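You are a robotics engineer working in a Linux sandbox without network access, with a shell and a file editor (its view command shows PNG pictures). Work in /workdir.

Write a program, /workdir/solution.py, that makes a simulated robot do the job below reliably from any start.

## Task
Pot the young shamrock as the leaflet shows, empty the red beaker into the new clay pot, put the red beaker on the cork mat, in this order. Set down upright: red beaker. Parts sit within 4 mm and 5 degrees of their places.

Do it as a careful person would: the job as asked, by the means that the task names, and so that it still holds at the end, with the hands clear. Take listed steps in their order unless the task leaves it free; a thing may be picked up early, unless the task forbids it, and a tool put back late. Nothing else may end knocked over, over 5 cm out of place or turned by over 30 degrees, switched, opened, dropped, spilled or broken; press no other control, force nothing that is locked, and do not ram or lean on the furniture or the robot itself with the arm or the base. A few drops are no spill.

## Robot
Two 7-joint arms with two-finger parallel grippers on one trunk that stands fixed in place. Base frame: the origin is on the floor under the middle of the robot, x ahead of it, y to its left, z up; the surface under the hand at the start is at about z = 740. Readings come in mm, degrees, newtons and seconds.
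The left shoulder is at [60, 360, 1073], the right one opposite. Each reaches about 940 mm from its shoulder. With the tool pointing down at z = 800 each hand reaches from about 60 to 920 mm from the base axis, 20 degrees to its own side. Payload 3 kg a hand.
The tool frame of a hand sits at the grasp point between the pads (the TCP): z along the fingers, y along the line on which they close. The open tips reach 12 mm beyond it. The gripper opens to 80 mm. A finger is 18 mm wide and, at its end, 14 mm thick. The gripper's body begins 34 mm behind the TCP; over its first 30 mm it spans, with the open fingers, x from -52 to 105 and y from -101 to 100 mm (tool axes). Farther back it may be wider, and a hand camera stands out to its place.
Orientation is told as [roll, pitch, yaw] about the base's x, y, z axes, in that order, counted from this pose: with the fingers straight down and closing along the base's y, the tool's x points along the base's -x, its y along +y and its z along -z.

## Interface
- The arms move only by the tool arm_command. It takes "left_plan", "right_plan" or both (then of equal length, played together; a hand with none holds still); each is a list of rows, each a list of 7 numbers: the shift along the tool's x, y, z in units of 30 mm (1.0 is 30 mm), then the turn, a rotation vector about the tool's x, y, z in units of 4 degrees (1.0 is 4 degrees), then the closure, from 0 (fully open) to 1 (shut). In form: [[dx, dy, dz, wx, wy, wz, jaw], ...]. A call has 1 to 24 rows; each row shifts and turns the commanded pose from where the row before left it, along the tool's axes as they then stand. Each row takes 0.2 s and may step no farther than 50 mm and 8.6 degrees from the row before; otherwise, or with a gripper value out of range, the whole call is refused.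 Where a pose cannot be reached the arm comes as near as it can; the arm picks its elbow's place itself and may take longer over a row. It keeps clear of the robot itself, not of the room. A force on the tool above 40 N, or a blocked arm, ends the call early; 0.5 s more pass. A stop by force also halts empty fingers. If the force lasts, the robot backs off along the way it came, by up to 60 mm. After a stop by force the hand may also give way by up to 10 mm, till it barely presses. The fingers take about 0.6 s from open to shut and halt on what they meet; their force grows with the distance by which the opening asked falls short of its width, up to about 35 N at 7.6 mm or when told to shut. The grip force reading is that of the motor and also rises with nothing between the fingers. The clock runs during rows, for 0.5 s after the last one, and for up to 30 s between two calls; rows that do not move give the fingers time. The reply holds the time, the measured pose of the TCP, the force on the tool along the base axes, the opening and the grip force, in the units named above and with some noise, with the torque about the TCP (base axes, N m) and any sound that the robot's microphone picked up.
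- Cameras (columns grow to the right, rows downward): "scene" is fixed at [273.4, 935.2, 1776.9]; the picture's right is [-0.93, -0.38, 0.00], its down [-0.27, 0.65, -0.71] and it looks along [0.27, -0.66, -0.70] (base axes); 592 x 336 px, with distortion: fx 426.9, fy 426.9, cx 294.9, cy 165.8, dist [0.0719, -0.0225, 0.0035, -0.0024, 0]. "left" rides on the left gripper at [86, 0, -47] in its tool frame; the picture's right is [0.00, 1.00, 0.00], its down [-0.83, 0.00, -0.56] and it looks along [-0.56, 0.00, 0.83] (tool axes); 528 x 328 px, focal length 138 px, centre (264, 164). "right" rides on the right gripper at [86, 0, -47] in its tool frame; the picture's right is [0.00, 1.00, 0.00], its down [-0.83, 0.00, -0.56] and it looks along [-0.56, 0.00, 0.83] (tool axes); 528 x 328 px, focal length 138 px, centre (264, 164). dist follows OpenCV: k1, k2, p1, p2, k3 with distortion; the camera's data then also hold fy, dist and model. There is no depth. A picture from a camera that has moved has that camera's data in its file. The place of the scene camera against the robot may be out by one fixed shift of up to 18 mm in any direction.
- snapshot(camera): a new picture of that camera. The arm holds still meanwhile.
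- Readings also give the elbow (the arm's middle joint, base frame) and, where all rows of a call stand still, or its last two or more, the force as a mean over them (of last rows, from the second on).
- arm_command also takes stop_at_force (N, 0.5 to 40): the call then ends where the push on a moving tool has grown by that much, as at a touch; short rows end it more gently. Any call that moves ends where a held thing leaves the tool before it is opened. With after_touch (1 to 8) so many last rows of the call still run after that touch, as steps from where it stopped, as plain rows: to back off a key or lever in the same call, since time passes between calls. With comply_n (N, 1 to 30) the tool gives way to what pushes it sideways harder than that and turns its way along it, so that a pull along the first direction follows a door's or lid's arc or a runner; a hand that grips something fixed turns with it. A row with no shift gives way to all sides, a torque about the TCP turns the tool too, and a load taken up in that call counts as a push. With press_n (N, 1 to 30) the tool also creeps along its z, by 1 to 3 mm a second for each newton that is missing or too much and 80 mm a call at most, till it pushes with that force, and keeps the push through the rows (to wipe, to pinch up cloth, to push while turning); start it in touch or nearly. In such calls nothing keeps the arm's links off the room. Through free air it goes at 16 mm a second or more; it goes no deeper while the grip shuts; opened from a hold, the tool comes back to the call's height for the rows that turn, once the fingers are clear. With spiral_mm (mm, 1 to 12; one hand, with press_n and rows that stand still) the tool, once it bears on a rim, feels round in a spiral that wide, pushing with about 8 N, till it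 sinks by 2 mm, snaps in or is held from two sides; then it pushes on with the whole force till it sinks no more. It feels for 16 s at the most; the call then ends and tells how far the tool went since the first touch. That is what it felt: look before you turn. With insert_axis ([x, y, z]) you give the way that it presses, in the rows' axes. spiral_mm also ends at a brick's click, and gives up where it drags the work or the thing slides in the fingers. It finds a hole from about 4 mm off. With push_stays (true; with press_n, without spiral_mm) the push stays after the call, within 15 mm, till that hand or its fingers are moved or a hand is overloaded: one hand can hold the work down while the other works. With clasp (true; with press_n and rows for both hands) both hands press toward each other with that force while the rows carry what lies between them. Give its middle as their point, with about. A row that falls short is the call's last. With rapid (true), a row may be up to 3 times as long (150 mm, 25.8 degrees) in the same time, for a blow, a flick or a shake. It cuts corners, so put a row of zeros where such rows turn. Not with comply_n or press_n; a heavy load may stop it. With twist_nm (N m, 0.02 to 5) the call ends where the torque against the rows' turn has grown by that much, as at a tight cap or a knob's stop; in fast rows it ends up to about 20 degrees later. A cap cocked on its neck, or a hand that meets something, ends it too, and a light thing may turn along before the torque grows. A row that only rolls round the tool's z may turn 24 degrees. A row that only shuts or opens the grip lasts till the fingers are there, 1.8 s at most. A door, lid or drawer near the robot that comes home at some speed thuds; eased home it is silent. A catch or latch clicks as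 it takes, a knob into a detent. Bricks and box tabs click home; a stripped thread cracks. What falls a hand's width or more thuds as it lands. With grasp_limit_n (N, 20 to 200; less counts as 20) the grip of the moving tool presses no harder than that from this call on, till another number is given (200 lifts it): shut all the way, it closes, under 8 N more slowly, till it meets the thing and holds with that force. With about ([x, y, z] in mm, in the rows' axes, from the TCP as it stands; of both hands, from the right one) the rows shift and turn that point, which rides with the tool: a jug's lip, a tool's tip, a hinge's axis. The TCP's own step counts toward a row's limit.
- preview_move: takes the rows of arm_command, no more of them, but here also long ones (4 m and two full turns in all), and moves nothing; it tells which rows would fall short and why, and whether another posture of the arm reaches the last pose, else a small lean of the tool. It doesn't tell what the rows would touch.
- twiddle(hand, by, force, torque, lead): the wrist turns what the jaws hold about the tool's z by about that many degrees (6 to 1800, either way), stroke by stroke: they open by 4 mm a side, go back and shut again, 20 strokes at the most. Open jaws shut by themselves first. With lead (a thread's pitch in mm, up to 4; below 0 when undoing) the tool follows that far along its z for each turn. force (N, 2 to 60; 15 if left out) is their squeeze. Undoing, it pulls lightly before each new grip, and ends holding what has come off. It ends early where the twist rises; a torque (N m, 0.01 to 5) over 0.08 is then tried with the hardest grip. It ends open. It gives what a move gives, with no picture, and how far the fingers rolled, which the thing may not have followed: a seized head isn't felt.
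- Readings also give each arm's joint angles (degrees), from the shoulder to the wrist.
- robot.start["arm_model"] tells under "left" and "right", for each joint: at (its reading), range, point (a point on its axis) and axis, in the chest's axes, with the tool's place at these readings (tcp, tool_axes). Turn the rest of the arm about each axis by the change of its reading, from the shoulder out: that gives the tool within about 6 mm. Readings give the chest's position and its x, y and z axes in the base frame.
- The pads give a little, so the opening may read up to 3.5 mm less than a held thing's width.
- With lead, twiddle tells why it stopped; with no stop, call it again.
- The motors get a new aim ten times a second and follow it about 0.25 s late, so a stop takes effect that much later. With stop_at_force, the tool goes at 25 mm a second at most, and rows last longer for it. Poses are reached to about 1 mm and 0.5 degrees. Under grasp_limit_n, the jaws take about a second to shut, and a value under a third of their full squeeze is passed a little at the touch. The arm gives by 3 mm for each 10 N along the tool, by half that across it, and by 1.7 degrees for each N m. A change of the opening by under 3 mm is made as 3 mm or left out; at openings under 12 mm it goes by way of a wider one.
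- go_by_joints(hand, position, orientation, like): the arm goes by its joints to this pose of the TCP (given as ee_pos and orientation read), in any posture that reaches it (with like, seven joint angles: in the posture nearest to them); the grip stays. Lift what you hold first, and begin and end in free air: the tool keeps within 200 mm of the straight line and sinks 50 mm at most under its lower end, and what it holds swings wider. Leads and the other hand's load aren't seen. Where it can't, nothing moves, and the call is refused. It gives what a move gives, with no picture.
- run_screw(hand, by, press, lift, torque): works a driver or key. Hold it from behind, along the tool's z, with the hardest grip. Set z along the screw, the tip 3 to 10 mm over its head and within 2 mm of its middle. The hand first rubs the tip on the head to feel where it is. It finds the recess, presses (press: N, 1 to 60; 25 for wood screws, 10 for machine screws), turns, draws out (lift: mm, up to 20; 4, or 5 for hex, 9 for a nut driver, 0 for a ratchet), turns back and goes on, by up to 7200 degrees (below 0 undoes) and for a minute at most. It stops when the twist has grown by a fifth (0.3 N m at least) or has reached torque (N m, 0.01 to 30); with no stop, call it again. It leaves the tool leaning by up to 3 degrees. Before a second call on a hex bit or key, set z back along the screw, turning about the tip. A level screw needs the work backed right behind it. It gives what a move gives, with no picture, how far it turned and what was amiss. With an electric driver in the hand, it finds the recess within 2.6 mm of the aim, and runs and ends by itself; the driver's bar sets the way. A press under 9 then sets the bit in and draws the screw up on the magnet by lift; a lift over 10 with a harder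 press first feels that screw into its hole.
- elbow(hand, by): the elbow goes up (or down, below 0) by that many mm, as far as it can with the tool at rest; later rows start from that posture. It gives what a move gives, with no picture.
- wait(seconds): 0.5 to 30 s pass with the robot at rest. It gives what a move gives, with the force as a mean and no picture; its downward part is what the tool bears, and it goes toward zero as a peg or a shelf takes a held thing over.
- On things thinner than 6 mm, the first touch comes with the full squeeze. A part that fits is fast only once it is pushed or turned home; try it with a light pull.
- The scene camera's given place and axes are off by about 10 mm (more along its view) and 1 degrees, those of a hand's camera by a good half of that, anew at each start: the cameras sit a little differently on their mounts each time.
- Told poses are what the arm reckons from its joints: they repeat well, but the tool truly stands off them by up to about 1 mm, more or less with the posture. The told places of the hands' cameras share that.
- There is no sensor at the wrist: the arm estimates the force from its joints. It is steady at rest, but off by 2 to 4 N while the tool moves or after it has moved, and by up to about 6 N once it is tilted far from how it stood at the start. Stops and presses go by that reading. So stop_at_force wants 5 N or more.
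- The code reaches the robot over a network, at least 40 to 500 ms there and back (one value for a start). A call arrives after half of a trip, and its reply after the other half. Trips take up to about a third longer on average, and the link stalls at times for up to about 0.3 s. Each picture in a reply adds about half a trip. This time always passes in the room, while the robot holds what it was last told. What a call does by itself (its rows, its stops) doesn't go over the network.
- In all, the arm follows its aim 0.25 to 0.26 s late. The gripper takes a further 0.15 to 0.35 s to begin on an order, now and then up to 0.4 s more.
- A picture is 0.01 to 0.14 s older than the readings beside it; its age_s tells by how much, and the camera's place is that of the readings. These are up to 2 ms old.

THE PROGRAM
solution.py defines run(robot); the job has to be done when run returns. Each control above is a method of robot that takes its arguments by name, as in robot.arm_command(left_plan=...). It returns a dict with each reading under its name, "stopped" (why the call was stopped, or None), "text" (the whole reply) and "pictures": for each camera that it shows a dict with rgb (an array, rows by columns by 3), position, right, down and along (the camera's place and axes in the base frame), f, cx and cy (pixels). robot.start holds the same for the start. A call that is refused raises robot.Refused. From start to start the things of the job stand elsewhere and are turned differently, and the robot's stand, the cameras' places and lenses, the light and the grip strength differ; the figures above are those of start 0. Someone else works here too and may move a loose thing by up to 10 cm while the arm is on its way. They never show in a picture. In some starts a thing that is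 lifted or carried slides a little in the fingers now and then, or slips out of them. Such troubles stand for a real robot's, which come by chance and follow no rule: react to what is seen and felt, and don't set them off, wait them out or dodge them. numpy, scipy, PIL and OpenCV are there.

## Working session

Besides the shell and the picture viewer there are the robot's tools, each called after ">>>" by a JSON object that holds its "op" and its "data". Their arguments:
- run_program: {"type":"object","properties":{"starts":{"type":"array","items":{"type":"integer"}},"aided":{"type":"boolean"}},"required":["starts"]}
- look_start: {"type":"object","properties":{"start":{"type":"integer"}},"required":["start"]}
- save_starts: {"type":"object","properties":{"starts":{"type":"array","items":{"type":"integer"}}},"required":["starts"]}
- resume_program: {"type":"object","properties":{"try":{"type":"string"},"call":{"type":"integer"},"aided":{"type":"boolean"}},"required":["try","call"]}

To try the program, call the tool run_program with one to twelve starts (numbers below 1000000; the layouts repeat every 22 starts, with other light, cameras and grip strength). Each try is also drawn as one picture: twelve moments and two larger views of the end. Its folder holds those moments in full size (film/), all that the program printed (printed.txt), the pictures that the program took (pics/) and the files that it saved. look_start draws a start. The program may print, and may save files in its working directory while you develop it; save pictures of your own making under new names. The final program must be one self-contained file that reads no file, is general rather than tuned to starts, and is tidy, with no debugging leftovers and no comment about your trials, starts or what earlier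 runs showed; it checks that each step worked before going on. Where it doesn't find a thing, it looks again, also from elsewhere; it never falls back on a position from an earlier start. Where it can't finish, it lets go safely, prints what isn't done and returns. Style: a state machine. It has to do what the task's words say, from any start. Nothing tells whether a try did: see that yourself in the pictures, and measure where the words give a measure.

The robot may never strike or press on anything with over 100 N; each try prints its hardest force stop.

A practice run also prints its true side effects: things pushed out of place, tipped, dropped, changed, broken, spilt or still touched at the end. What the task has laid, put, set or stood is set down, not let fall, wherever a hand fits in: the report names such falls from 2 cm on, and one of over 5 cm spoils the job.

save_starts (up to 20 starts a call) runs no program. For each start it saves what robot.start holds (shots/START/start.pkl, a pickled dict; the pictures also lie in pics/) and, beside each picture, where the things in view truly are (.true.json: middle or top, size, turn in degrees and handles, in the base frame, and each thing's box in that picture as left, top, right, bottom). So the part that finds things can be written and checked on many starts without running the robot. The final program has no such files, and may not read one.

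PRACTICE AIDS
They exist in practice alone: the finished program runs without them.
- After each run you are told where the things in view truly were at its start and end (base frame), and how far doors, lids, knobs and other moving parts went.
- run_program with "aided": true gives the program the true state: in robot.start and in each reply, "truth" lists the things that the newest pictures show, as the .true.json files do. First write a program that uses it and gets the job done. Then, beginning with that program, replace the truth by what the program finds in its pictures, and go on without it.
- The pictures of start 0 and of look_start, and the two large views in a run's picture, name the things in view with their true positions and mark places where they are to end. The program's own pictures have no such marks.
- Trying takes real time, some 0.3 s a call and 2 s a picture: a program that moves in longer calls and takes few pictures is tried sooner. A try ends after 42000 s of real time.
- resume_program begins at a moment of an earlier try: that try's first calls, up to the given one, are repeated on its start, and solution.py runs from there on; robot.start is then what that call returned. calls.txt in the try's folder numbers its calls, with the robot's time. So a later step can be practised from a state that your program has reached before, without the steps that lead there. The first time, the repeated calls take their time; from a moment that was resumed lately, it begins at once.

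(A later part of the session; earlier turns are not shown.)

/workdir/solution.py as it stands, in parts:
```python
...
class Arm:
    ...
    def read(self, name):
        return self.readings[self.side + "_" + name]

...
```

View /workdir/tmp/a.png

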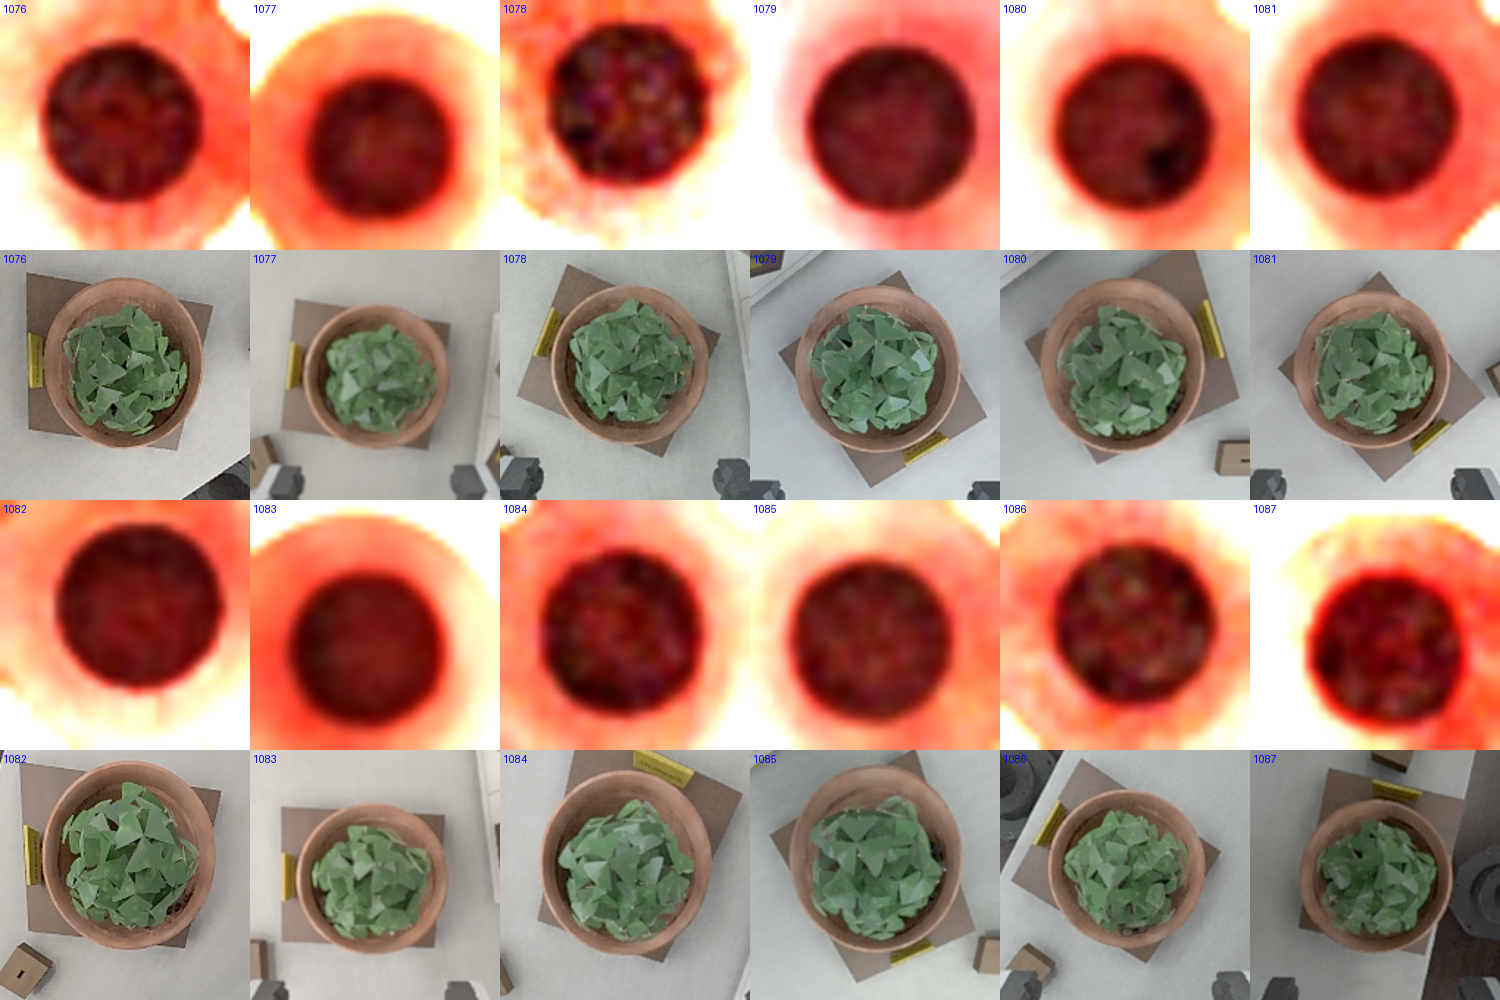

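```bash
cd /workdir && cmp solution.py tmp/clean_187.py && echo same && wc -l solution.py && python3 -c "import ast;ast.parse(open('solution.py').read());print('parses')" && awk 'length>120' solution.py | wc -l && grep -n -i -E "open\(|truth|pickle|\.json|debug|trial|start [0-9]" solution.py | head -20; ls; ls -d */ | head -30
```

```text
same
1965 solution.py
parses
0
__pycache__
build.sh
bundle.py
carve.py
carve2.py
debug_tail.py
ed.py
ev.py
kin.py
lg.py
lg.sh
lib0.py
measure.py
mkresume.py
pics
runs
search.py
shots
show.py
showlog.py
showlog2.py
sm.sh
solution.py
src
start0
tmp
tools.py
xl.sh
xp.sh
xr.sh
xw.sh
__pycache__/
pics/
runs/
shots/
src/
start0/
tmp/
```

```bash
cd /workdir && cat /tmp/fl3.py; echo ------; cat /tmp/floors.py; echo ------; cat sm.sh; echo -----
```

```text
import sys,glob,json,os
from PIL import Image, ImageDraw
import numpy as np, cv2
runs=[r for r in sorted(glob.glob('/workdir/runs/1[3-9]*_start*')) if int(r.split('/')[-1][:3])>=134 and not os.path.exists(r+'/log.txt') and os.path.exists(r+'/printed.txt') and 'not done' not in open(r+'/printed.txt').read()]
print(len(runs)); S=125; C=12
W=Image.new('RGB',(C*S,S*((len(runs)+C-1)//C)))
for k,r in enumerate(runs):
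    F=sorted(glob.glob(r+'/pics/*.png'),key=lambda f:int(f.split('/')[-1].split('_')[0])); f=F[-2]; h=15
    im=Image.open(f).convert('RGB'); d=json.load(open(f[:-4]+'.json'))
    p=np.array([0,0,-1.]); u=d['cx']+d['f']*(p@d['right'])/(p@d['along']); v=d['cy']+d['f']*(p@d['down'])/(p@d['along'])
    c=im.crop((int(u-h),int(v-h),int(u+h),int(v+h)))
    a=cv2.GaussianBlur(np.array(c).astype(np.float32),(0,0),0.7)[...,0]; a=a*150/np.median(a[10:20,10:20]); c=Image.fromarray(a.clip(0,255).astype(np.uint8)).convert('RGB')
    c=c.resize((S,S),Image.BICUBIC); ImageDraw.Draw(c).text((3,3),r.split('start')[1],fill=(0,0,255)); W.paste(c,(k%C*S,k//C*S))
W.save('/workdir/tmp/a.png')
------
import sys,glob,json; sys.path.insert(0,'/workdir'); sys.path.insert(0,'/tmp')
from PIL import Image, ImageDraw
import numpy as np, cv2
runs=[r for p in sys.argv[1:] for r in sorted(glob.glob('/workdir/runs/%s_*'%p))]
W=Image.new('RGB',(6*260,520*((len(runs)+5)//6)))
for k,r in enumerate(runs):
    F=sorted(glob.glob(r+'/pics/*.png'))
    for row,(f,h) in enumerate(((F[-2],40),(F[-1],85))):
        im=Image.open(f).convert('RGB'); a=np.array(im).astype(float); d=json.load(open(f[:-4]+'.json'))
        p=np.array([0,0,-1.]); u=d['cx']+d['f']*(p@d['right'])/(p@d['along']); v=d['cy']+d['f']*(p@d['down'])/(p@d['along'])
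        c=im.crop((int(u-h),int(v-h),int(u+h),int(v+h))).resize((260,260),Image.BICUBIC)
        c=Image.fromarray((255*(np.array(c)/255)**(.5 if row==0 else .75)).astype(np.uint8)); ImageDraw.Draw(c).text((3,3),r.split('start')[1],fill=(0,0,255))
        W.paste(c,(k%6*260,k//6*520+row*260))
W.save('/workdir/tmp/a.png')
------
#!/bin/bash
# sm.sh RUN : condensed summary
for d in runs/$1_start*; do echo "== $d"; 
grep -E "choose" $d/log.txt | sed -E 's/.*== ([a-z]{3})[a-z ]*: ([a-z]{3})[a-z ]* (l|r)[a-z]* grip([0-9]+) cost([0-9]+) (A?).*/\1:\2\6/' | sed -E 's/^([a-z]{3}):\1/\1/' | tr '\n' ' '; echo
grep -E "NUDGE|DABS [2-9]|MOVED|->.*(recover|divert)|False|END|Error|left the tool|heard|REFUSED|FAILED" $d/log.txt | grep -vE "MOVED (drainage|coir) disc .* -(1[0-9]|2[0-9]|3[0-9])\.\] yaw" | sed -E 's/TRUEMISS //g; s/ tilt0//g; s/ e\([^)]*\)//g' | cut -c1-${2:-175}
done
-----
143: half-leg looks in pour, AIMS beaker 3.0; 139 unaided 1028-1039 = 10/12 (1028 beaker 4.5 off mat middle, 1033 plant 4.4 after beaker slid 21mm in 2nd pour)
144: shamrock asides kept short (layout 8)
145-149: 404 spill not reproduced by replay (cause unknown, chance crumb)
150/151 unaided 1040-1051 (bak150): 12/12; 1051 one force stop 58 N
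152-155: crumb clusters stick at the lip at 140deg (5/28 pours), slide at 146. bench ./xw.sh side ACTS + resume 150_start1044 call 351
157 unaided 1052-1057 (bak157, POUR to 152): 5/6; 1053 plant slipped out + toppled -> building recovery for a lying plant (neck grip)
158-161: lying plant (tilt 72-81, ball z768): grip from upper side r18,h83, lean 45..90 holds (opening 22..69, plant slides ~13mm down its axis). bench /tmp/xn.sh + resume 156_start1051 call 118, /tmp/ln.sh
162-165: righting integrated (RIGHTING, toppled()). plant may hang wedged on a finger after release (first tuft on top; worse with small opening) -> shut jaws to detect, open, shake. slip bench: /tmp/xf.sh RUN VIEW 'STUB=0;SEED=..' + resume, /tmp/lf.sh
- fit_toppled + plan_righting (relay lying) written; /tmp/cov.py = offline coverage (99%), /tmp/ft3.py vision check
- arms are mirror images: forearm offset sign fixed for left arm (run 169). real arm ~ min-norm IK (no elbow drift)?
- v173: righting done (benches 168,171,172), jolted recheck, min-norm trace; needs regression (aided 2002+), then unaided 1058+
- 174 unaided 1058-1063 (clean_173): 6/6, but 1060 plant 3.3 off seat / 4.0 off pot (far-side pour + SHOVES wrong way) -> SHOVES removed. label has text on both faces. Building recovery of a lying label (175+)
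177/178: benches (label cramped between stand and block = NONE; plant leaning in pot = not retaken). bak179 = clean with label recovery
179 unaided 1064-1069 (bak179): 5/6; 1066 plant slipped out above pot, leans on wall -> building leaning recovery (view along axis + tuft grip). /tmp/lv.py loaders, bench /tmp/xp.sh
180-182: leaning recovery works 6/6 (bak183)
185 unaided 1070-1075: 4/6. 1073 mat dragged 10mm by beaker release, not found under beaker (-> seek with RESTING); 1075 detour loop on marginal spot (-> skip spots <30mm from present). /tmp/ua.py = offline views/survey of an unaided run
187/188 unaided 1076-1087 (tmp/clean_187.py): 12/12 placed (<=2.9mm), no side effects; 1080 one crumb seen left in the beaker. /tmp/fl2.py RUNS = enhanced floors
```

```bash
cd /workdir && sed -i "s/not os.path.exists(r+'\/log.txt') and/not os.path.exists(r+'\/log.txt') and len(glob.glob(r+'\/pics\/*.png'))>10 and/" /tmp/fl3.py && sed -i "s/>=134/>=157/" /tmp/fl3.py && python3 /tmp/fl3.py
```

```text
32
```

```bash
cd /workdir && grep -n "#" solution.py | cut -c1-170 | head -150
```

```text
19:# ---------------------------------------------------------------------------------------------------- geometry
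108:# ------------------------------------------------------------------------------------------------------ things
185:# The places of the parts in the stand's frame, and how far the label's foot is above that of its block.
193:# The poses of the things that can topple, as they lie round a point on the table.
196:# The gripper in its tool frame: housing, connector, camera and the camera's stalk.
248:# -------------------------------------------------------------------------------------------------------- arms
250:# How far the wrist lies behind the TCP, how far it gets from the shoulder, and how much room it needs below.
253:# Balls that fill the forearm: their offsets from the wrist, sideways and toward the elbow, and their radii.
432:# ------------------------------------------------------------------------------------------------------ vision
434:# Spans of hue, saturation and brightness, all from logarithms of the colour against that of the table top.
456:# What tells the inside of an outline from the outside, where that is not just the thing's colour against white.
461:# How each thing is searched for: the colour and height of slices through it, and the turns to try.
477:# How far a fit may shift and turn a pose along and about its own axes.
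483:# How many pixels from an outline its edges are looked for, round by round.
488:# The radius of the shamrock's leaves as seen from straight above, all the way round from its x axis.
492:# Heights above the shamrock's foot: of its lowest leaf, of its widest part, and of the camera that looks down on it.
495:# The holes in the drainage disc, and the height at which the beaker's brim shows from just above it.
499:# A measured pose, the share of what was looked at that bears it out, and how many points of it were in sight.
503:# How near to a camera an edge is still of use, and the weight of a fit's first guess against the edges.
673:                # Only the ends of a board tell it from what lies before and behind it.
710:            # From very near, a millimetre is more than a pixel and counts as the unit of error.
786:    # The lowest leaves are lost in the shade, so the others seem too high.
788:    # The ball rests on something. Where it is hidden behind the leaves, the steepest pose is the likeliest.
819:    # This measure of green is blind to both the grey of the table and the red of the pot.
841:    # Glare and soil only ever make the wall seem lower, and a tipped beaker only slides toward its mouth.
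864:    # The camera's own height is a little uncertain, so a thing may seem to float; its size tells how far it is.
873:# ------------------------------------------------------------------------------------------------------- grips
875:# A way to take a thing: the tool's pose in the thing's frame, and how much it is disliked.
878:# How a thing is handled: its grips, the jaws' opening before the grip, on the thing and by stages after it, the
879:# squeeze, how far above its seat it may be let go where the hand fits no deeper, and its play in the tool's axes.
880:# The beaker may cling to one pad, so the jaws close in on it again to nudge it off.
883:# The hand does not reach the pot's floor. A disc that falls flat may skid far aside, so it is let go tipped.
886:# How far things move along their x while they are let go: away from a hand at the rim, or toward a low edge.
938:# A shamrock whose axis is less than steep is taken by its uppermost leaves, only to be stood up again. Its x axis is
939:# then taken to be level, and the jaws squeeze it some way toward its foot.
945:# Only the first grip on a fallen label can stand it in its block; the others serve to lay it elsewhere.
949:# The pour: at each tilt of the beaker, how far its lip is from the pot's axis and above the pot's foot, and where it
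950:# is in its sweep along the rim. Soil heaps up steeply, so the lip goes to and fro while most of it flows; the last
951:# crumbs lock together and only slide off a very steep wall.
961:# One heap would reach the rim, so the soil goes to two places. The stages at which the lip is midway in its sweep,
962:# and at which half of the soil is out.
965:# The ways to pour: where the lip ends, seen from the shamrock, on which side the hand is, and how wide the sweep is.
966:# The best come first: a narrow sweep makes a high heap, and the last crumbs glance off leaves that reach far out.
970:# The tilts of the pot while discs are shaken out of it, and how far its foot is from where they come to lie.
1012:        # The stem's face meets the disc's upper edge 5 mm above the stem's end.
1021:        # The beaker is skewed so that the hand stays off the leaves, and rolled so that the hand need not go so far.
1036:# ---------------------------------------------------------------------------------------------------- planning
1100:    # A thing that has slid upward in the jaws may have to drop that much farther.
1137:    # A level hand gets from pointing left to pointing right only by nodding, which the deep beaker allows.
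1192:    # The shamrock only hangs by its leaves, so its way is kept short.
1338:# --------------------------------------------------------------------------------------------------------- job
1342:# What each part is aimed at while it is carried. The beaker hides its goals, so it goes by the last look at them.
1346:# How far a thing may sit from its place, how near those are brought that can be corrected, and in how many tries.
1350:# How far off its place a disc leaves no room for a nudge between itself and the wall, and may still lie in the pot.
1353:# Where the left camera surveys the table from, with the hand's azimuth and lean; the right one mirrors it.
1361:# The tool's axes that an empty hand may choose from.
1364:# Where the label's stem feels for its slot, along and across it.
1367:# The force that counts as a touch, and the darkness of soil.
1400:    # States
1596:        # The way back needs only one pass along the rim. An empty beaker takes it higher up, clear of the heap.
1654:    # What the states share: goals
1713:    # Looking
1771:            # Seen at a slant, holes tell too little of their distance to go by.
1811:            # Higher up, it stands straight only in its seat.
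1819:                # No search finds the mat under the beaker, so its outline is looked for farther round.
1822:                    # A glance past a load is too coarse for small corrections.
1842:        # A shamrock that only leans is taken by a tuft, so its turn has to be known as well.
1858:        # The shamrock hangs loosely, and stands up on its foot again when it is let go.
1861:        # The label may be seen at so flat an angle that only a clear slide tells more than the grip does.
1877:    # Moving
```

View /workdir/tmp/a.png

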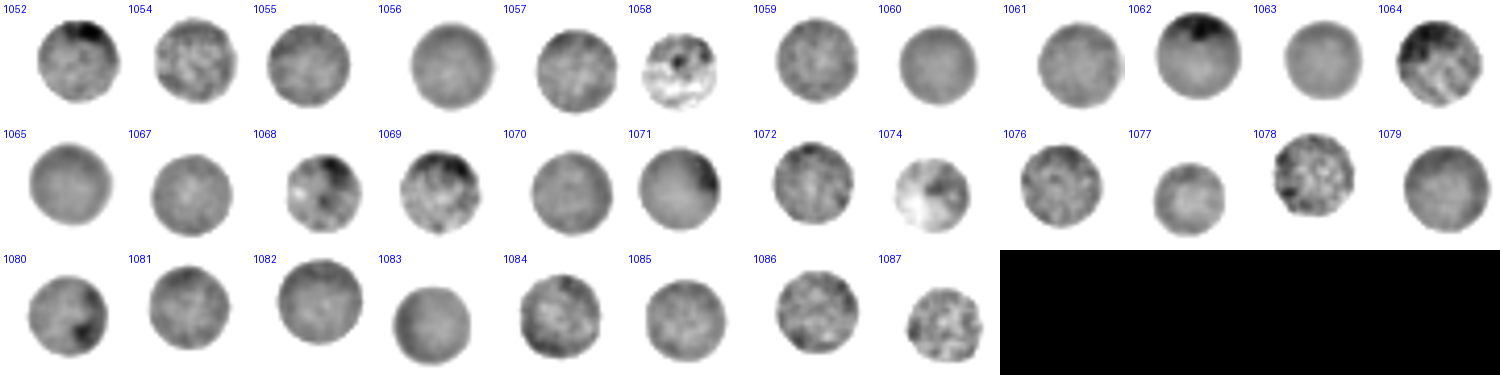

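```bash
cd /workdir && sed -n 945,1036p solution.py; sed -n 1126,1175p solution.py
```

```text
# Only the first grip on a fallen label can stand it in its block; the others serve to lay it elsewhere.
RAISING = HANDLING["label"]._replace(gap=64, widths=(40, 57), grips=[edge_grip(18, -90, 50, 0)] + [
    edge_grip(0, azimuth, lean, abs(lean) / 15) for azimuth in range(0, 360, 90) for lean in (0, -20, 20, 35, 48)])

# The pour: at each tilt of the beaker, how far its lip is from the pot's axis and above the pot's foot, and where it
# is in its sweep along the rim. Soil heaps up steeply, so the lip goes to and fro while most of it flows; the last
# crumbs lock together and only slide off a very steep wall.
POUR = np.array([(0, 104, 250, 1), (30, 94, 226, 1), (60, 76, 168, 1), (80, 64, 122, 1), (100, 62, 95, 1),
                 (115, 63.5, 101, 1), (117.5, 64.5, 102, 0), (120, 65, 104, 1), (122.5, 65.5, 106, 0),
                 (125, 66.5, 109, 1), (127.5, 67.5, 112, 0), (140, 72, 125, 0), (152, 72, 141, 0)])
LEAD_IN = (0, 0.5, 1, 1.5, 2, 3)
LEG = 6
STAGES = np.transpose([np.interp([*LEAD_IN, *4 + np.arange(8 * LEG + 1) / LEG], range(len(POUR)), column)
                       for column in POUR.T])
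LIP = np.array([29.0, 0.0, 140.0])

# One heap would reach the rim, so the soil goes to two places. The stages at which the lip is midway in its sweep,
# and at which half of the soil is out.
MIDWAY, HALF = len(LEAD_IN) + 3 * LEG // 2, len(LEAD_IN) + 3 * LEG

# The ways to pour: where the lip ends, seen from the shamrock, on which side the hand is, and how wide the sweep is.
# The best come first: a narrow sweep makes a high heap, and the last crumbs glance off leaves that reach far out.
POURS = sorted(product(range(0, 360, 10), (90, -90, 60, -60), (65, 48, 30)),
               key=lambda pour: FOLIAGE[pour[0] // 10] - pour[2] / 2)

# The tilts of the pot while discs are shaken out of it, and how far its foot is from where they come to lie.
DUMP = ((0, 0), (25, 50), (50, 90), (75, 120), (85, 130), (100, 160), (100, 210))


def toppled(name, world):
    return name in LYING and world[name][2, 2] < 0.9999


def handling_of(name, world):
    if name == "shamrock" and world[name][2, 2] < STEEP:
        return RIGHTING
    return RAISING if name == "label" and toppled(name, world) else HANDLING[name]


def spins(pose, step=15):
    return np.array([pose @ upright(yaw=yaw) for yaw in range(0, 360, step)])


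def aspects(name, world):
    """The poses that a thing may be said to have: a round one has many, and the faces of a fallen label are alike."""
    if name in ROUND:
        return spins(world[name], 6 if name in DISCS else 15)
    return spins(world[name], 180 if handling_of(name, world) is RAISING else 360)


def placings(name, pose):
    """The goals of setting a thing down. A goal is a sequence of the thing's poses."""
    return (spins(pose) if name in ROUND + ("shamrock",) else pose[None])[:, None]


def seatings(name, pose):
    """The goals of bringing a thing to its seat."""
    tip = frame((-DRIFTS.get(name, 0.0), 0, 0), turning((0, TIPPED * (name in DISCS), 0)))
    return placings(name, pose) @ tip


def nudgings(name, disc, seat):
    """The goals of pushing a disc in the pot to its seat with the label's stem, which gets deeper than a finger."""
    goals = []
    for skew, lean, face in product((0, 15, -15, 30, -30), (28, 24, 32), (0, 180)):
        line = upright(*place_of(disc), bearing(place_of(seat - disc)) - 90 + skew)
        way = place_of(inverse(line) @ seat)[1]
        # The stem's face meets the disc's upper edge 5 mm above the stem's end.
        touch = frame((0, -SHAPES[name].radius, SHAPES[name].height), turning((-lean, 0, 0))) @ frame((0, -2, -5))
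        goals.append([line @ shifted(touch, (0, y, 0)) @ upright(yaw=face) for y in (-1.0, way)])
    return np.array(goals)


def pourings(world, earlier=None):
    """The goals of pouring, well away from an earlier one."""
    def stage(side, sweep, tilt, radius, height, share):
        # The beaker is skewed so that the hand stays off the leaves, and rolled so that the hand need not go so far.
        sense = np.sign(side)
        lip = upright(yaw=sense * sweep * share) @ upright(-radius, 0, height, -9 * sense)
        roll = side + (85 * sense - side) * share * sweep / 100
        return lip @ frame(axes=turning((0, tilt, 0))) @ upright(*-LIP, roll)

    swings = {kind: np.array([stage(*kind, *row) for row in STAGES]) for kind in {pour[1:] for pour in POURS}}
    middle = place_of(world["pot"]) + place_of(world["shamrock"] - world["pot"]) * (0.5, 0.5, 0)
    goals = np.array([upright(*middle, yaw_of(world["shamrock"]) + end + 180) @ swings[side, sweep]
                      for end, side, sweep in POURS])
    if earlier is None:
        return goals
    return goals[np.linalg.norm(apply((goals - earlier)[:, MIDWAY], LIP[None])[:, 0], axis=1) > 72]


# ---------------------------------------------------------------------------------------------------- planning
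        track[tight, 2, 3] += 8
    heights = maximum_filter1d(track[:, 2, 3], 5)
    track[:, 2, 3] = np.minimum(np.maximum.accumulate(heights), np.maximum.accumulate(heights[::-1])[::-1])
    return track


def deliver(arm, joints, name, start, goal, grip, world):
    """The way on which an arm takes a held thing from its pose to just above a goal; None if there is none."""
    world = world.without(name)
    turn = wrapped(yaw_of(goal[0]) - yaw_of(start))
    turns = [turn, turn - 360 * np.sign(turn)][:1 + (abs(turn) > 90)]
    # A level hand gets from pointing left to pointing right only by nodding, which the deep beaker allows.
    for nod, turn in product((0, 60) if name == "beaker" else (0,), turns):
        path = carry_path(name, start, goal[0], turn, nod, grip, world)
        if passable(arm, joints, np.concatenate([[start], path, goal]) @ grip, world) is not None:
            return Delivery(path, goal)
    return None


def posture_change(first, second):
    return np.abs(first - second) @ (0.3, 0.3, 1.0, 0.3, 1.5, 0.5, 0.5)


def plan_delivery(arm, name, start, goals, world):
    """The best way to one of the goals for the thing that an arm holds."""
    grip = inverse(start) @ arm.pose
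    costs, joints, goals = assess_goals(arm, name, goals, grip, world)
    costs += posture_change(joints, arm.joints) + np.linalg.norm(place_of(goals[:, 0] - start), axis=1) / 100
    ways = (deliver(arm, arm.joints, name, start, goals[k], grip, world)
            for k in np.argsort(costs)[:40] if np.isfinite(costs[k]))
    return next(filter(None, ways), None)


def plan_transfer(arms, name, goals, world):
    """The best arm and grip to take a thing to one of the goals; None if there is none."""
    starts, options = aspects(name, world), []
    for arm, grip in product(arms, handling_of(name, world).grips):
        pick_costs, picks = assess_picks(arm, name, starts, grip.tool, world)
        if np.isfinite(pick_costs).any():
            goal_costs, places, raised_goals = assess_goals(arm, name, goals, grip.tool, world)
            costs = grip.cost + pick_costs[:, None] + goal_costs + posture_change(picks[:, None], places)
            options += [(Transfer(costs[i, j], arm, name, starts[i], grip.tool, picks[i], goals), raised_goals[j])
                        for i, j in zip(*np.nonzero(np.isfinite(costs)))]
    for transfer, goal in sorted(options, key=lambda option: option[0].cost)[:50]:
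        arm, tool = transfer.arm, transfer.start @ transfer.grip
        before = backed(tool, STANDOFF)
        if (passable(arm, transfer.joints, [tool, before, aloft(before)], world.without(name)) is not None
                and deliver(arm, transfer.joints, name, transfer.start, goal, transfer.grip, world)):
            return transfer
    return None
```

```bash
cd /workdir && sed -n 1338,1712p solution.py
```

```text
# --------------------------------------------------------------------------------------------------------- job

STEPS = ("saucer", "pot", "drainage disc", "coir disc", "shamrock", "label", "soil", "soil", "beaker")

# What each part is aimed at while it is carried. The beaker hides its goals, so it goes by the last look at them.
BEARERS = {"saucer": ["stand"], "pot": ["stand", "saucer"], "drainage disc": ["stand", "pot"],
           "coir disc": ["stand", "pot"], "shamrock": ["stand", "pot"], "label": ["stand"], "soil": [], "beaker": []}

# How far a thing may sit from its place, how near those are brought that can be corrected, and in how many tries.
TOLERANCE, NEARLY, PATIENCE = 4.0, 20.0, 6
AIMS = {"saucer": 2.0, "pot": 2.2, "drainage disc": 2.5, "coir disc": 2.2, "shamrock": 2.0, "label": 2.5, "beaker": 3.0}

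# How far off its place a disc leaves no room for a nudge between itself and the wall, and may still lie in the pot.
CRAMPED, POTTED = 8.0, 50.0

# Where the left camera surveys the table from, with the hand's azimuth and lean; the right one mirrors it.
SURVEY = (((570, 330, 1080), 0, -8), ((700, 400, 1050), -80, -15), ((600, 60, 1080), -15, -15),
          ((720, -10, 1040), 75, -10), ((550, 200, 1010), -25, 12))
CLOSE_UPS = ((-50, 110, 180), (0, 0, 200), (-50, -110, 180))
PARKED = (430.0, 480.0, 1120.0)
LANDMARKS = ("saucer", "pot", "beaker", "stand", "mat")
TALL = ("saucer", "pot", "shamrock", "label", "beaker")

# The tool's axes that an empty hand may choose from.
STANCES = [leaning(azimuth, lean) for azimuth in range(0, 360, 20) for lean in (-28, -14, 0, 14)]

# Where the label's stem feels for its slot, along and across it.
DABS = ((0, 0), (0, 1.8), (0, -1.8), (0, 3.6), (0, -3.6), (2.5, 0), (-2.5, 0))

# The force that counts as a touch, and the darkness of soil.
TOUCH, SOIL = 7.0, 0.967


class Stuck(Exception):
    """The job cannot go on."""


class Job:
    """The state machine. Each state is a method that returns the next state."""

    def __init__(self, robot):
        self.robot, self.readings = robot, dict(robot.start)
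        self.arms = [Arm(robot, side, self.readings) for side in ("left", "right")]
        self.cameras = {arm: Camera() for arm in self.arms}
        self.world, self.ground, self.doubted = World(), None, set()
        self.todo, self.flaws, self.jolted = list(STEPS), [], False
        self.tries, self.alarms, self.stumbles, self.pours = Counter(), Counter(), 0, []
        self.arm = self.name = self.transfer = self.handling = self.asides = self.held = self.delivery = None

    def run(self):
        state = self.survey
        try:
            while state:
                state = state()
        except (Stuck, self.robot.Refused) as reason:
            print("Stopped:", reason)
            self.give_up()
        for arm in self.arms:
            self.park(arm)
        for line in self.flaws + [step + ": not done" for step in dict.fromkeys(self.todo)]:
            print(line)

    # States

    def survey(self):
        """Look over the table with both hands, calibrate their cameras and find every thing."""
        views = self.sweep()
        for camera in self.cameras.values():
            camera.white = learn_white([view for view in views if view.camera is camera])
        for name in LANDMARKS:
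            self.world[name] = search(name, views, self.world, margin=12)[0]
        fit(views, self.world, dict.fromkeys(LANDMARKS, RESTING), (8, 6, 4, 3, 2, 1.5), tuple(self.cameras.values()))
        missing = [name for name in [*SEARCHES, "drainage disc"] if name != "block" and not self.find(name, views)]
        for name in missing:
            self.world.pop(name, None)
        for name in missing:
            if name != "leaflet" and not self.seek(name):
                raise Stuck("cannot find the " + name)
        turns = [self.world["stand"] @ upright(yaw=yaw) for yaw in (0, 180)]
        self.world["stand"] = max(turns, key=lambda pose: darkness(views, self.world, apply(pose, SLOT[None])))
        self.ground = cv2.convexHull(np.vstack([apply(pose, SHAPES[name].skin)[:, :2]
                                                for name, pose in self.world.items()]).astype(np.float32))
        if not self.examine("shamrock"):
            self.doubted.add("shamrock")
        return self.locate

    def locate(self):
        """Find again whatever is not where it was thought to be; what bears other things comes first."""
        while self.doubted:
            name = min(self.doubted, key=list(SHAPES).index)
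            stacked = name in ("pot", *DISCS) and name in self.stack()
            if not (stacked and self.examine(name, "stand") or self.seek(name)):
                raise Stuck("cannot find the " + name)
            self.doubted.remove(name)
        return self.judge

    def judge(self):
        """A step is done when its thing has been seen in its place; one that is nearly there is tried again.

        After the shamrock has fallen on the pot, it is stood aside while the parts below its place are checked.
        """
        step, miss = self.todo[0], self.miss()
        final = miss < NEARLY and self.tries[step] >= PATIENCE
        if miss < (TOLERANCE if final else AIMS.get(step, TOLERANCE)):
            self.todo.pop(0)
        elif final:
            self.flaws.append("%s: %.0f mm off its place" % (self.todo.pop(0), miss))
        elif self.jolted and POTTED < miss < np.inf:
            self.todo[:0] = "pot", "coir disc"
        else:
            return self.choose
        self.jolted = False
        return self.proceed

    def proceed(self):
        """Turn to the next step. A part that is in the stack already is measured afresh."""
        if not self.todo or self.todo[0] not in self.stack():
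            return self.choose if self.todo else self.review
        self.doubted.add(self.todo[0])
        return self.locate

    def choose(self):
        """Plan the next transfer: the next step itself, or one that makes room for it."""
        step = self.todo[0]
        self.tries[step] += 1
        if self.tries[step] > 2 * PATIENCE:
            raise Stuck("too many tries at the " + step)
        if step == "saucer" and self.miss() < NEARLY:
            return self.press
        name, goals = self.task()
        self.transfer = self.plan(name, goals) or self.miss() > TOLERANCE and self.plan(name, goals, daring=True)
        if not self.transfer:
            if self.miss() > NEARLY:
                raise Stuck("no way to handle the " + step)
            self.tries[step] = PATIENCE
            return self.judge
        self.arm, self.name = self.transfer.arm, self.transfer.name
        self.asides = None if self.transfer.goals is goals else self.transfer.goals
        self.world[self.name], self.handling = self.transfer.start, handling_of(self.name, self.world)
        return self.approach

    def approach(self):
        """Bring the open jaws round the thing by stages, looking at each whether it is still there."""
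        arm, name, grip = self.arm, self.name, self.transfer.grip
        before, opening = backed(grip, STANDOFF), self.handling.gap
        rise = max(0.0, SHAPES[name].height + 12 - apply(before, gripper_points(opening))[:, 2].min())
        rise, up = (30.0, self.world[name][2, :3]) if toppled(name, self.world) else (rise, UP)
        stages = densified([shifted(before, up * rise), before, grip][int(rise < 5):], step=30)
        if not self.travel(arm, self.world[name] @ stages[0], self.transfer.joints, opening):
            return self.recover
        for stage in [*stages[1:], grip]:
            view = self.look(arm)
            self.watch(view)
            if (self.doubted or not self.confirm(name, view, faint=stage is grip)
                    or not arm.follow([self.world[name] @ stage], step=10, stop_at_force=TOUCH)):
                return self.recover
        return self.grasp

    def grasp(self):
        """Close the jaws and lift; their opening and the camera tell whether the thing is held."""
        arm, handling = self.arm, self.handling
        arm.set_jaws(0, grasp_limit_n=handling.squeeze)
        if not handling.widths[0] < arm.opening < handling.widths[1]:
            return self.recover
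        self.held = inverse(arm.pose) @ self.world[self.name] @ frame(UP * -SQUEEZED * (handling is RIGHTING))
        self.stumbles = 0
        if not arm.follow([shifted(arm.pose, UP * 24)], step=8):
            return self.recover
        view = self.look(arm)
        arm.slipped |= handling is HANDLING["shamrock"] and self.left_standing(view)
        return self.carry if self.weigh_up(view) else self.recover

    def carry(self):
        """Take the thing to just above its goal, and correct that by sight until both agree."""
        arm, name = self.arm, self.name
        bearers = BEARERS[self.todo[0]] if self.asides is None else ["block"] * (name == "label")
        for looks in range(6):
            if self.todo[0] == "soil" and self.asides is None and self.slid():
                return self.divert
            start = arm.pose @ self.held
            goals = self.task()[1] if self.asides is None else self.asides
            self.delivery = plan_delivery(arm, name, start, goals, self.world)
            if not self.delivery:
                return self.divert
            if not arm.follow(self.delivery.path @ inverse(self.held), step=25, turn=5):
                return self.recover
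            end = self.delivery.path[-1]
            distance, angle = apart(start, shifted(end, UP * (start - end)[2, 3]))
            if looks == 5 or looks and distance < 2.5 and angle < 2:
                uses = {"label": self.nudge, "pot": self.dump, "beaker": self.pour}
                return self.set_down if goals.shape[1] == 1 else uses[name]
            view = self.look(arm)
            if not self.weigh_up(view):
                return self.recover
            if not all(self.confirm(bearer, view) for bearer in bearers):
                if not self.seek(bearers[0]):
                    self.doubted.add(bearers[0])
                    return self.divert
                if "block" in bearers or name == "saucer" and not self.workable():
                    return self.divert

    def divert(self):
        """Head for a free spot: the thing has served its turn, or this grip will not do for its goal."""
        self.stumbles += 1
        self.asides = self.free_places()
        return self.carry if self.stumbles <= 6 else self.recover

    def press(self):
        """Jiggle the saucer home with the fingertips. One that is wedged aslant looks shifted toward its high side."""
        saucer = self.world["saucer"] = upright(*place_of(self.world["saucer"])[:2], self.seat()[2, 3])
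        above = place_of(saucer) + 34 * heading(bearing(place_of(saucer - self.seat()))) + UP * 22
        if self.go_to(np.array([backed(frame(above, axes), 12) for axes in STANCES]), opening=4):
            self.arm.follow([shifted(self.arm.pose, UP * -24)], step=1.5, stop_at_force=TOUCH)
            self.arm.follow([shifted(self.arm.pose, UP * -8)], step=0.6, shake=4.0)
            self.arm.follow([shifted(self.arm.pose, UP * STANDOFF)], step=10)
        self.name, self.asides = "saucer", None
        self.tries["saucer"] += PATIENCE // 2
        return self.check

    def nudge(self):
        """Lower the label's stem behind a disc, push, and draw back the same way."""
        arm = self.arm
        above, behind, home = np.array([self.delivery.path[-1], *self.delivery.goal]) @ inverse(self.held)
        if arm.follow([behind], step=5, stop_at_force=TOUCH):
            arm.follow([home], step=1)
            arm.follow([behind], step=2)
        self.doubted.add(self.todo[0])
        return self.divert if arm.follow([above], step=10) else self.recover

    def dump(self):
        """Shake the discs out of the pot onto the table, and start afresh from the pot."""
        tools = self.delivery.goal @ inverse(self.held)
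        dumped = (self.arm.follow(tools[:-2], step=15, turn=4) and self.arm.follow(tools[-2:], linger=10, shake=4.0)
                  and self.arm.follow(shifted(tools[::-1], UP * 60), step=15, turn=4))
        for disc in DISCS[:DISCS.index(self.todo[0]) + 1]:
            self.world[disc] = upright(*place_of(self.delivery.goal[0])[:2], TABLE)
            self.doubted.add(disc)
        self.todo, self.asides = list(STEPS[STEPS.index("pot"):]), None
        self.tries = Counter(dump=self.tries["dump"] + 1)
        return self.carry if dumped else self.recover

    def pour(self):
        """Tip the beaker slowly, shaking it, with its lip between the leaves and the rim, and right it again.

        A tipped beaker may slide toward the leaves, so it goes by short moves and is measured after each.
        """
        def move(poses, **options):
            return self.arm.follow(poses @ inverse(self.held), **options) and self.weigh_up(self.look(self.arm))

        goal, first = self.delivery.goal, len(LEAD_IN)
        legs = goal[first + 1:HALF + 1 if self.todo[1] == "soil" else None].reshape(-1, LEG // 2, 4, 4)
        poured = (move(goal[:first], step=15, turn=4) and move(goal[first:first + 1], step=5, turn=1.5)
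                  and all(move(leg, linger=3.4, shake=4.5) for leg in legs))
        if poured:
            self.robot.wait(seconds=1.0)
            self.todo.pop(0)
            self.pours.append(goal)
        reached = np.argmin([apart(self.arm.pose @ self.held, pose)[1] for pose in goal])
        # The way back needs only one pass along the rim. An empty beaker takes it higher up, clear of the heap.
        swept = STAGES[reached::-1, 3] < 1
        back = goal[reached::-1][~swept | np.logical_and.accumulate(swept)]
        rise = 0 if self.todo[0] == "soil" else 40
        return self.carry if move(shifted(back, UP * rise), step=10, turn=3.5) and poured else self.recover

    def set_down(self):
        """Lower the thing until it rests, let go and draw back."""
        arm, name, goal = self.arm, self.name, self.delivery.goal[0]
        level = (self.seat() if self.asides is None else self.asides[0, 0])[2, 3]
        overshoot = 1.5 * (goal[2, 3] < level + 1 and name != "shamrock")
        tool, lying = goal @ inverse(self.held), goal[2, 2] < 0.5
        aim = self.feel_for_slot(tool) if name == "label" and not lying else tool
        if aim is not None:
            arm.follow([shifted(aim, UP * -overshoot)], step=5, stop_at_force=TOUCH)
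        if not self.holding():
            return self.recover
        if (arm.pose - tool)[2, 3] > (20 if name == "shamrock" else 4) and self.stumbles < 6:
            self.stumbles += 1
            arm.follow([shifted(arm.pose, UP * 20)], step=10)
            return self.carry
        self.world[name] = upright(*place_of(goal)[:2], level, yaw_of(goal))
        self.release()
        if lying:
            self.doubted.add(name)
        return self.locate if lying else self.check

    def check(self):
        """Measure where the thing has come to rest. The floor of the beaker shows red if the soil is out."""
        bearers = [] if self.asides is not None else ["mat" if self.name == "beaker" else "stand"]
        views = self.examine(self.name, *bearers)
        if not views:
            self.doubted.add(self.name)
        elif self.todo == ["beaker"] and darkness(views, self.world, apply(self.world["beaker"], ring(12, 6))) > SOIL:
            if len(self.pours) < 3:
                self.todo.insert(0, "soil")
            else:
                self.flaws.append("soil: some seems to be left in the beaker")
        return self.locate

    def recover(self):
        """A move was cut short. With the thing still in hand, find another way; else draw back and look again."""
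        if self.holding():
            self.stumbles += 1
            if self.stumbles < 6:
                return self.carry if self.stumbles < 3 else self.divert
        dropped = self.held is not None and self.name == self.todo[0] == "shamrock"
        self.let_go()
        self.jolted |= dropped and self.miss() < 2 * SHAPES["pot"].radius
        self.doubted.add(self.name)
        return self.locate

    def review(self):
        """Make sure that the pour has left the shamrock in its place; with soil round it, it cannot be moved again."""
        if not (self.examine("shamrock", "stand")
                and apart(self.world["shamrock"], self.world["stand"] @ SEATS["shamrock"])[0] < TOLERANCE):
            self.flaws.append("shamrock: seems to be off its place after the pour")

    # What the states share: goals

    def seat(self):
        """The place of the thing of the present step; a part of the stack also keeps near to the one below it."""
        step = self.todo[0]
        if step not in SEATS:
            return shifted(self.world["mat"], UP * SHAPES["mat"].height)
        seat = self.world["stand"] @ SEATS[step]
        below = seat if step in ("saucer", "label") else self.world[STEPS[STEPS.index(step) - 1]]
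        return shifted(seat, place_of(below - seat) * (1, 1, 0) / 3)

    def stack(self):
        """The stand and the parts that it bears, from the bottom up."""
        return ["stand"] + [part for part, seat in SEATS.items()
                            if part in self.world and apart(self.world[part], self.world["stand"] @ seat)[0] < NEARLY]

    def workable(self):
        return workable(self.arms, self.world, self.world["stand"])

    def miss(self):
        """How far the thing of the present step is from its place."""
        step = self.todo[0]
        if step == "soil" or toppled(step, self.world):
            return np.inf
        return np.linalg.norm(place_of(self.world[step] - self.seat()))

    def task(self):
        """The thing to take in hand for the present step, and its goals."""
        step = self.todo[0]
        if step == "soil":
            return "beaker", pourings(self.world, *self.pours[-1:])
        if step in DISCS and self.miss() < NEARLY:
            return "label", nudgings(step, self.world[step], self.seat())
        return step, seatings(step, self.seat())

    def plan(self, name, goals, daring=False):
        """A transfer toward the goals.

        An awkward stand is moved first, what has toppled is stood aside, and a disc that defies nudges is dumped.
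        """
        step, arms, world, ground = self.todo[0], self.arms, self.world, self.ground
        for arm in arms:
            arm.daring = daring or handling_of(name, world) is RAISING
        awkward = step == "saucer" and self.tries[step] < PATIENCE and not self.workable()
        astray = step in DISCS and TOLERANCE < self.miss() < POTTED and self.tries["dump"] < 3
        stubborn = astray and (self.miss() > CRAMPED or self.tries[step] >= PATIENCE)
        loose = [thing for thing in reversed(self.todo) if thing not in ("soil", "label")]
        if self.jolted or toppled(name, world):
            return plan_step(arms, name, free_placings(arms, name, world, ground, True), world, ground, [*loose, name])
        return (awkward and plan_stand(arms, world, ground)
                or stubborn and plan_dump(arms, world, ground)
                or plan_step(arms, name, goals, world, ground, loose)
                or astray and not stubborn and plan_dump(arms, world, ground))

    def free_places(self):
        """The goals of putting the held thing aside."""
        world = self.world.moved(self.name, self.arm.pose @ self.held)
        return free_placings([self.arm], self.name, world, self.ground, self.handling is RAISING)
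```

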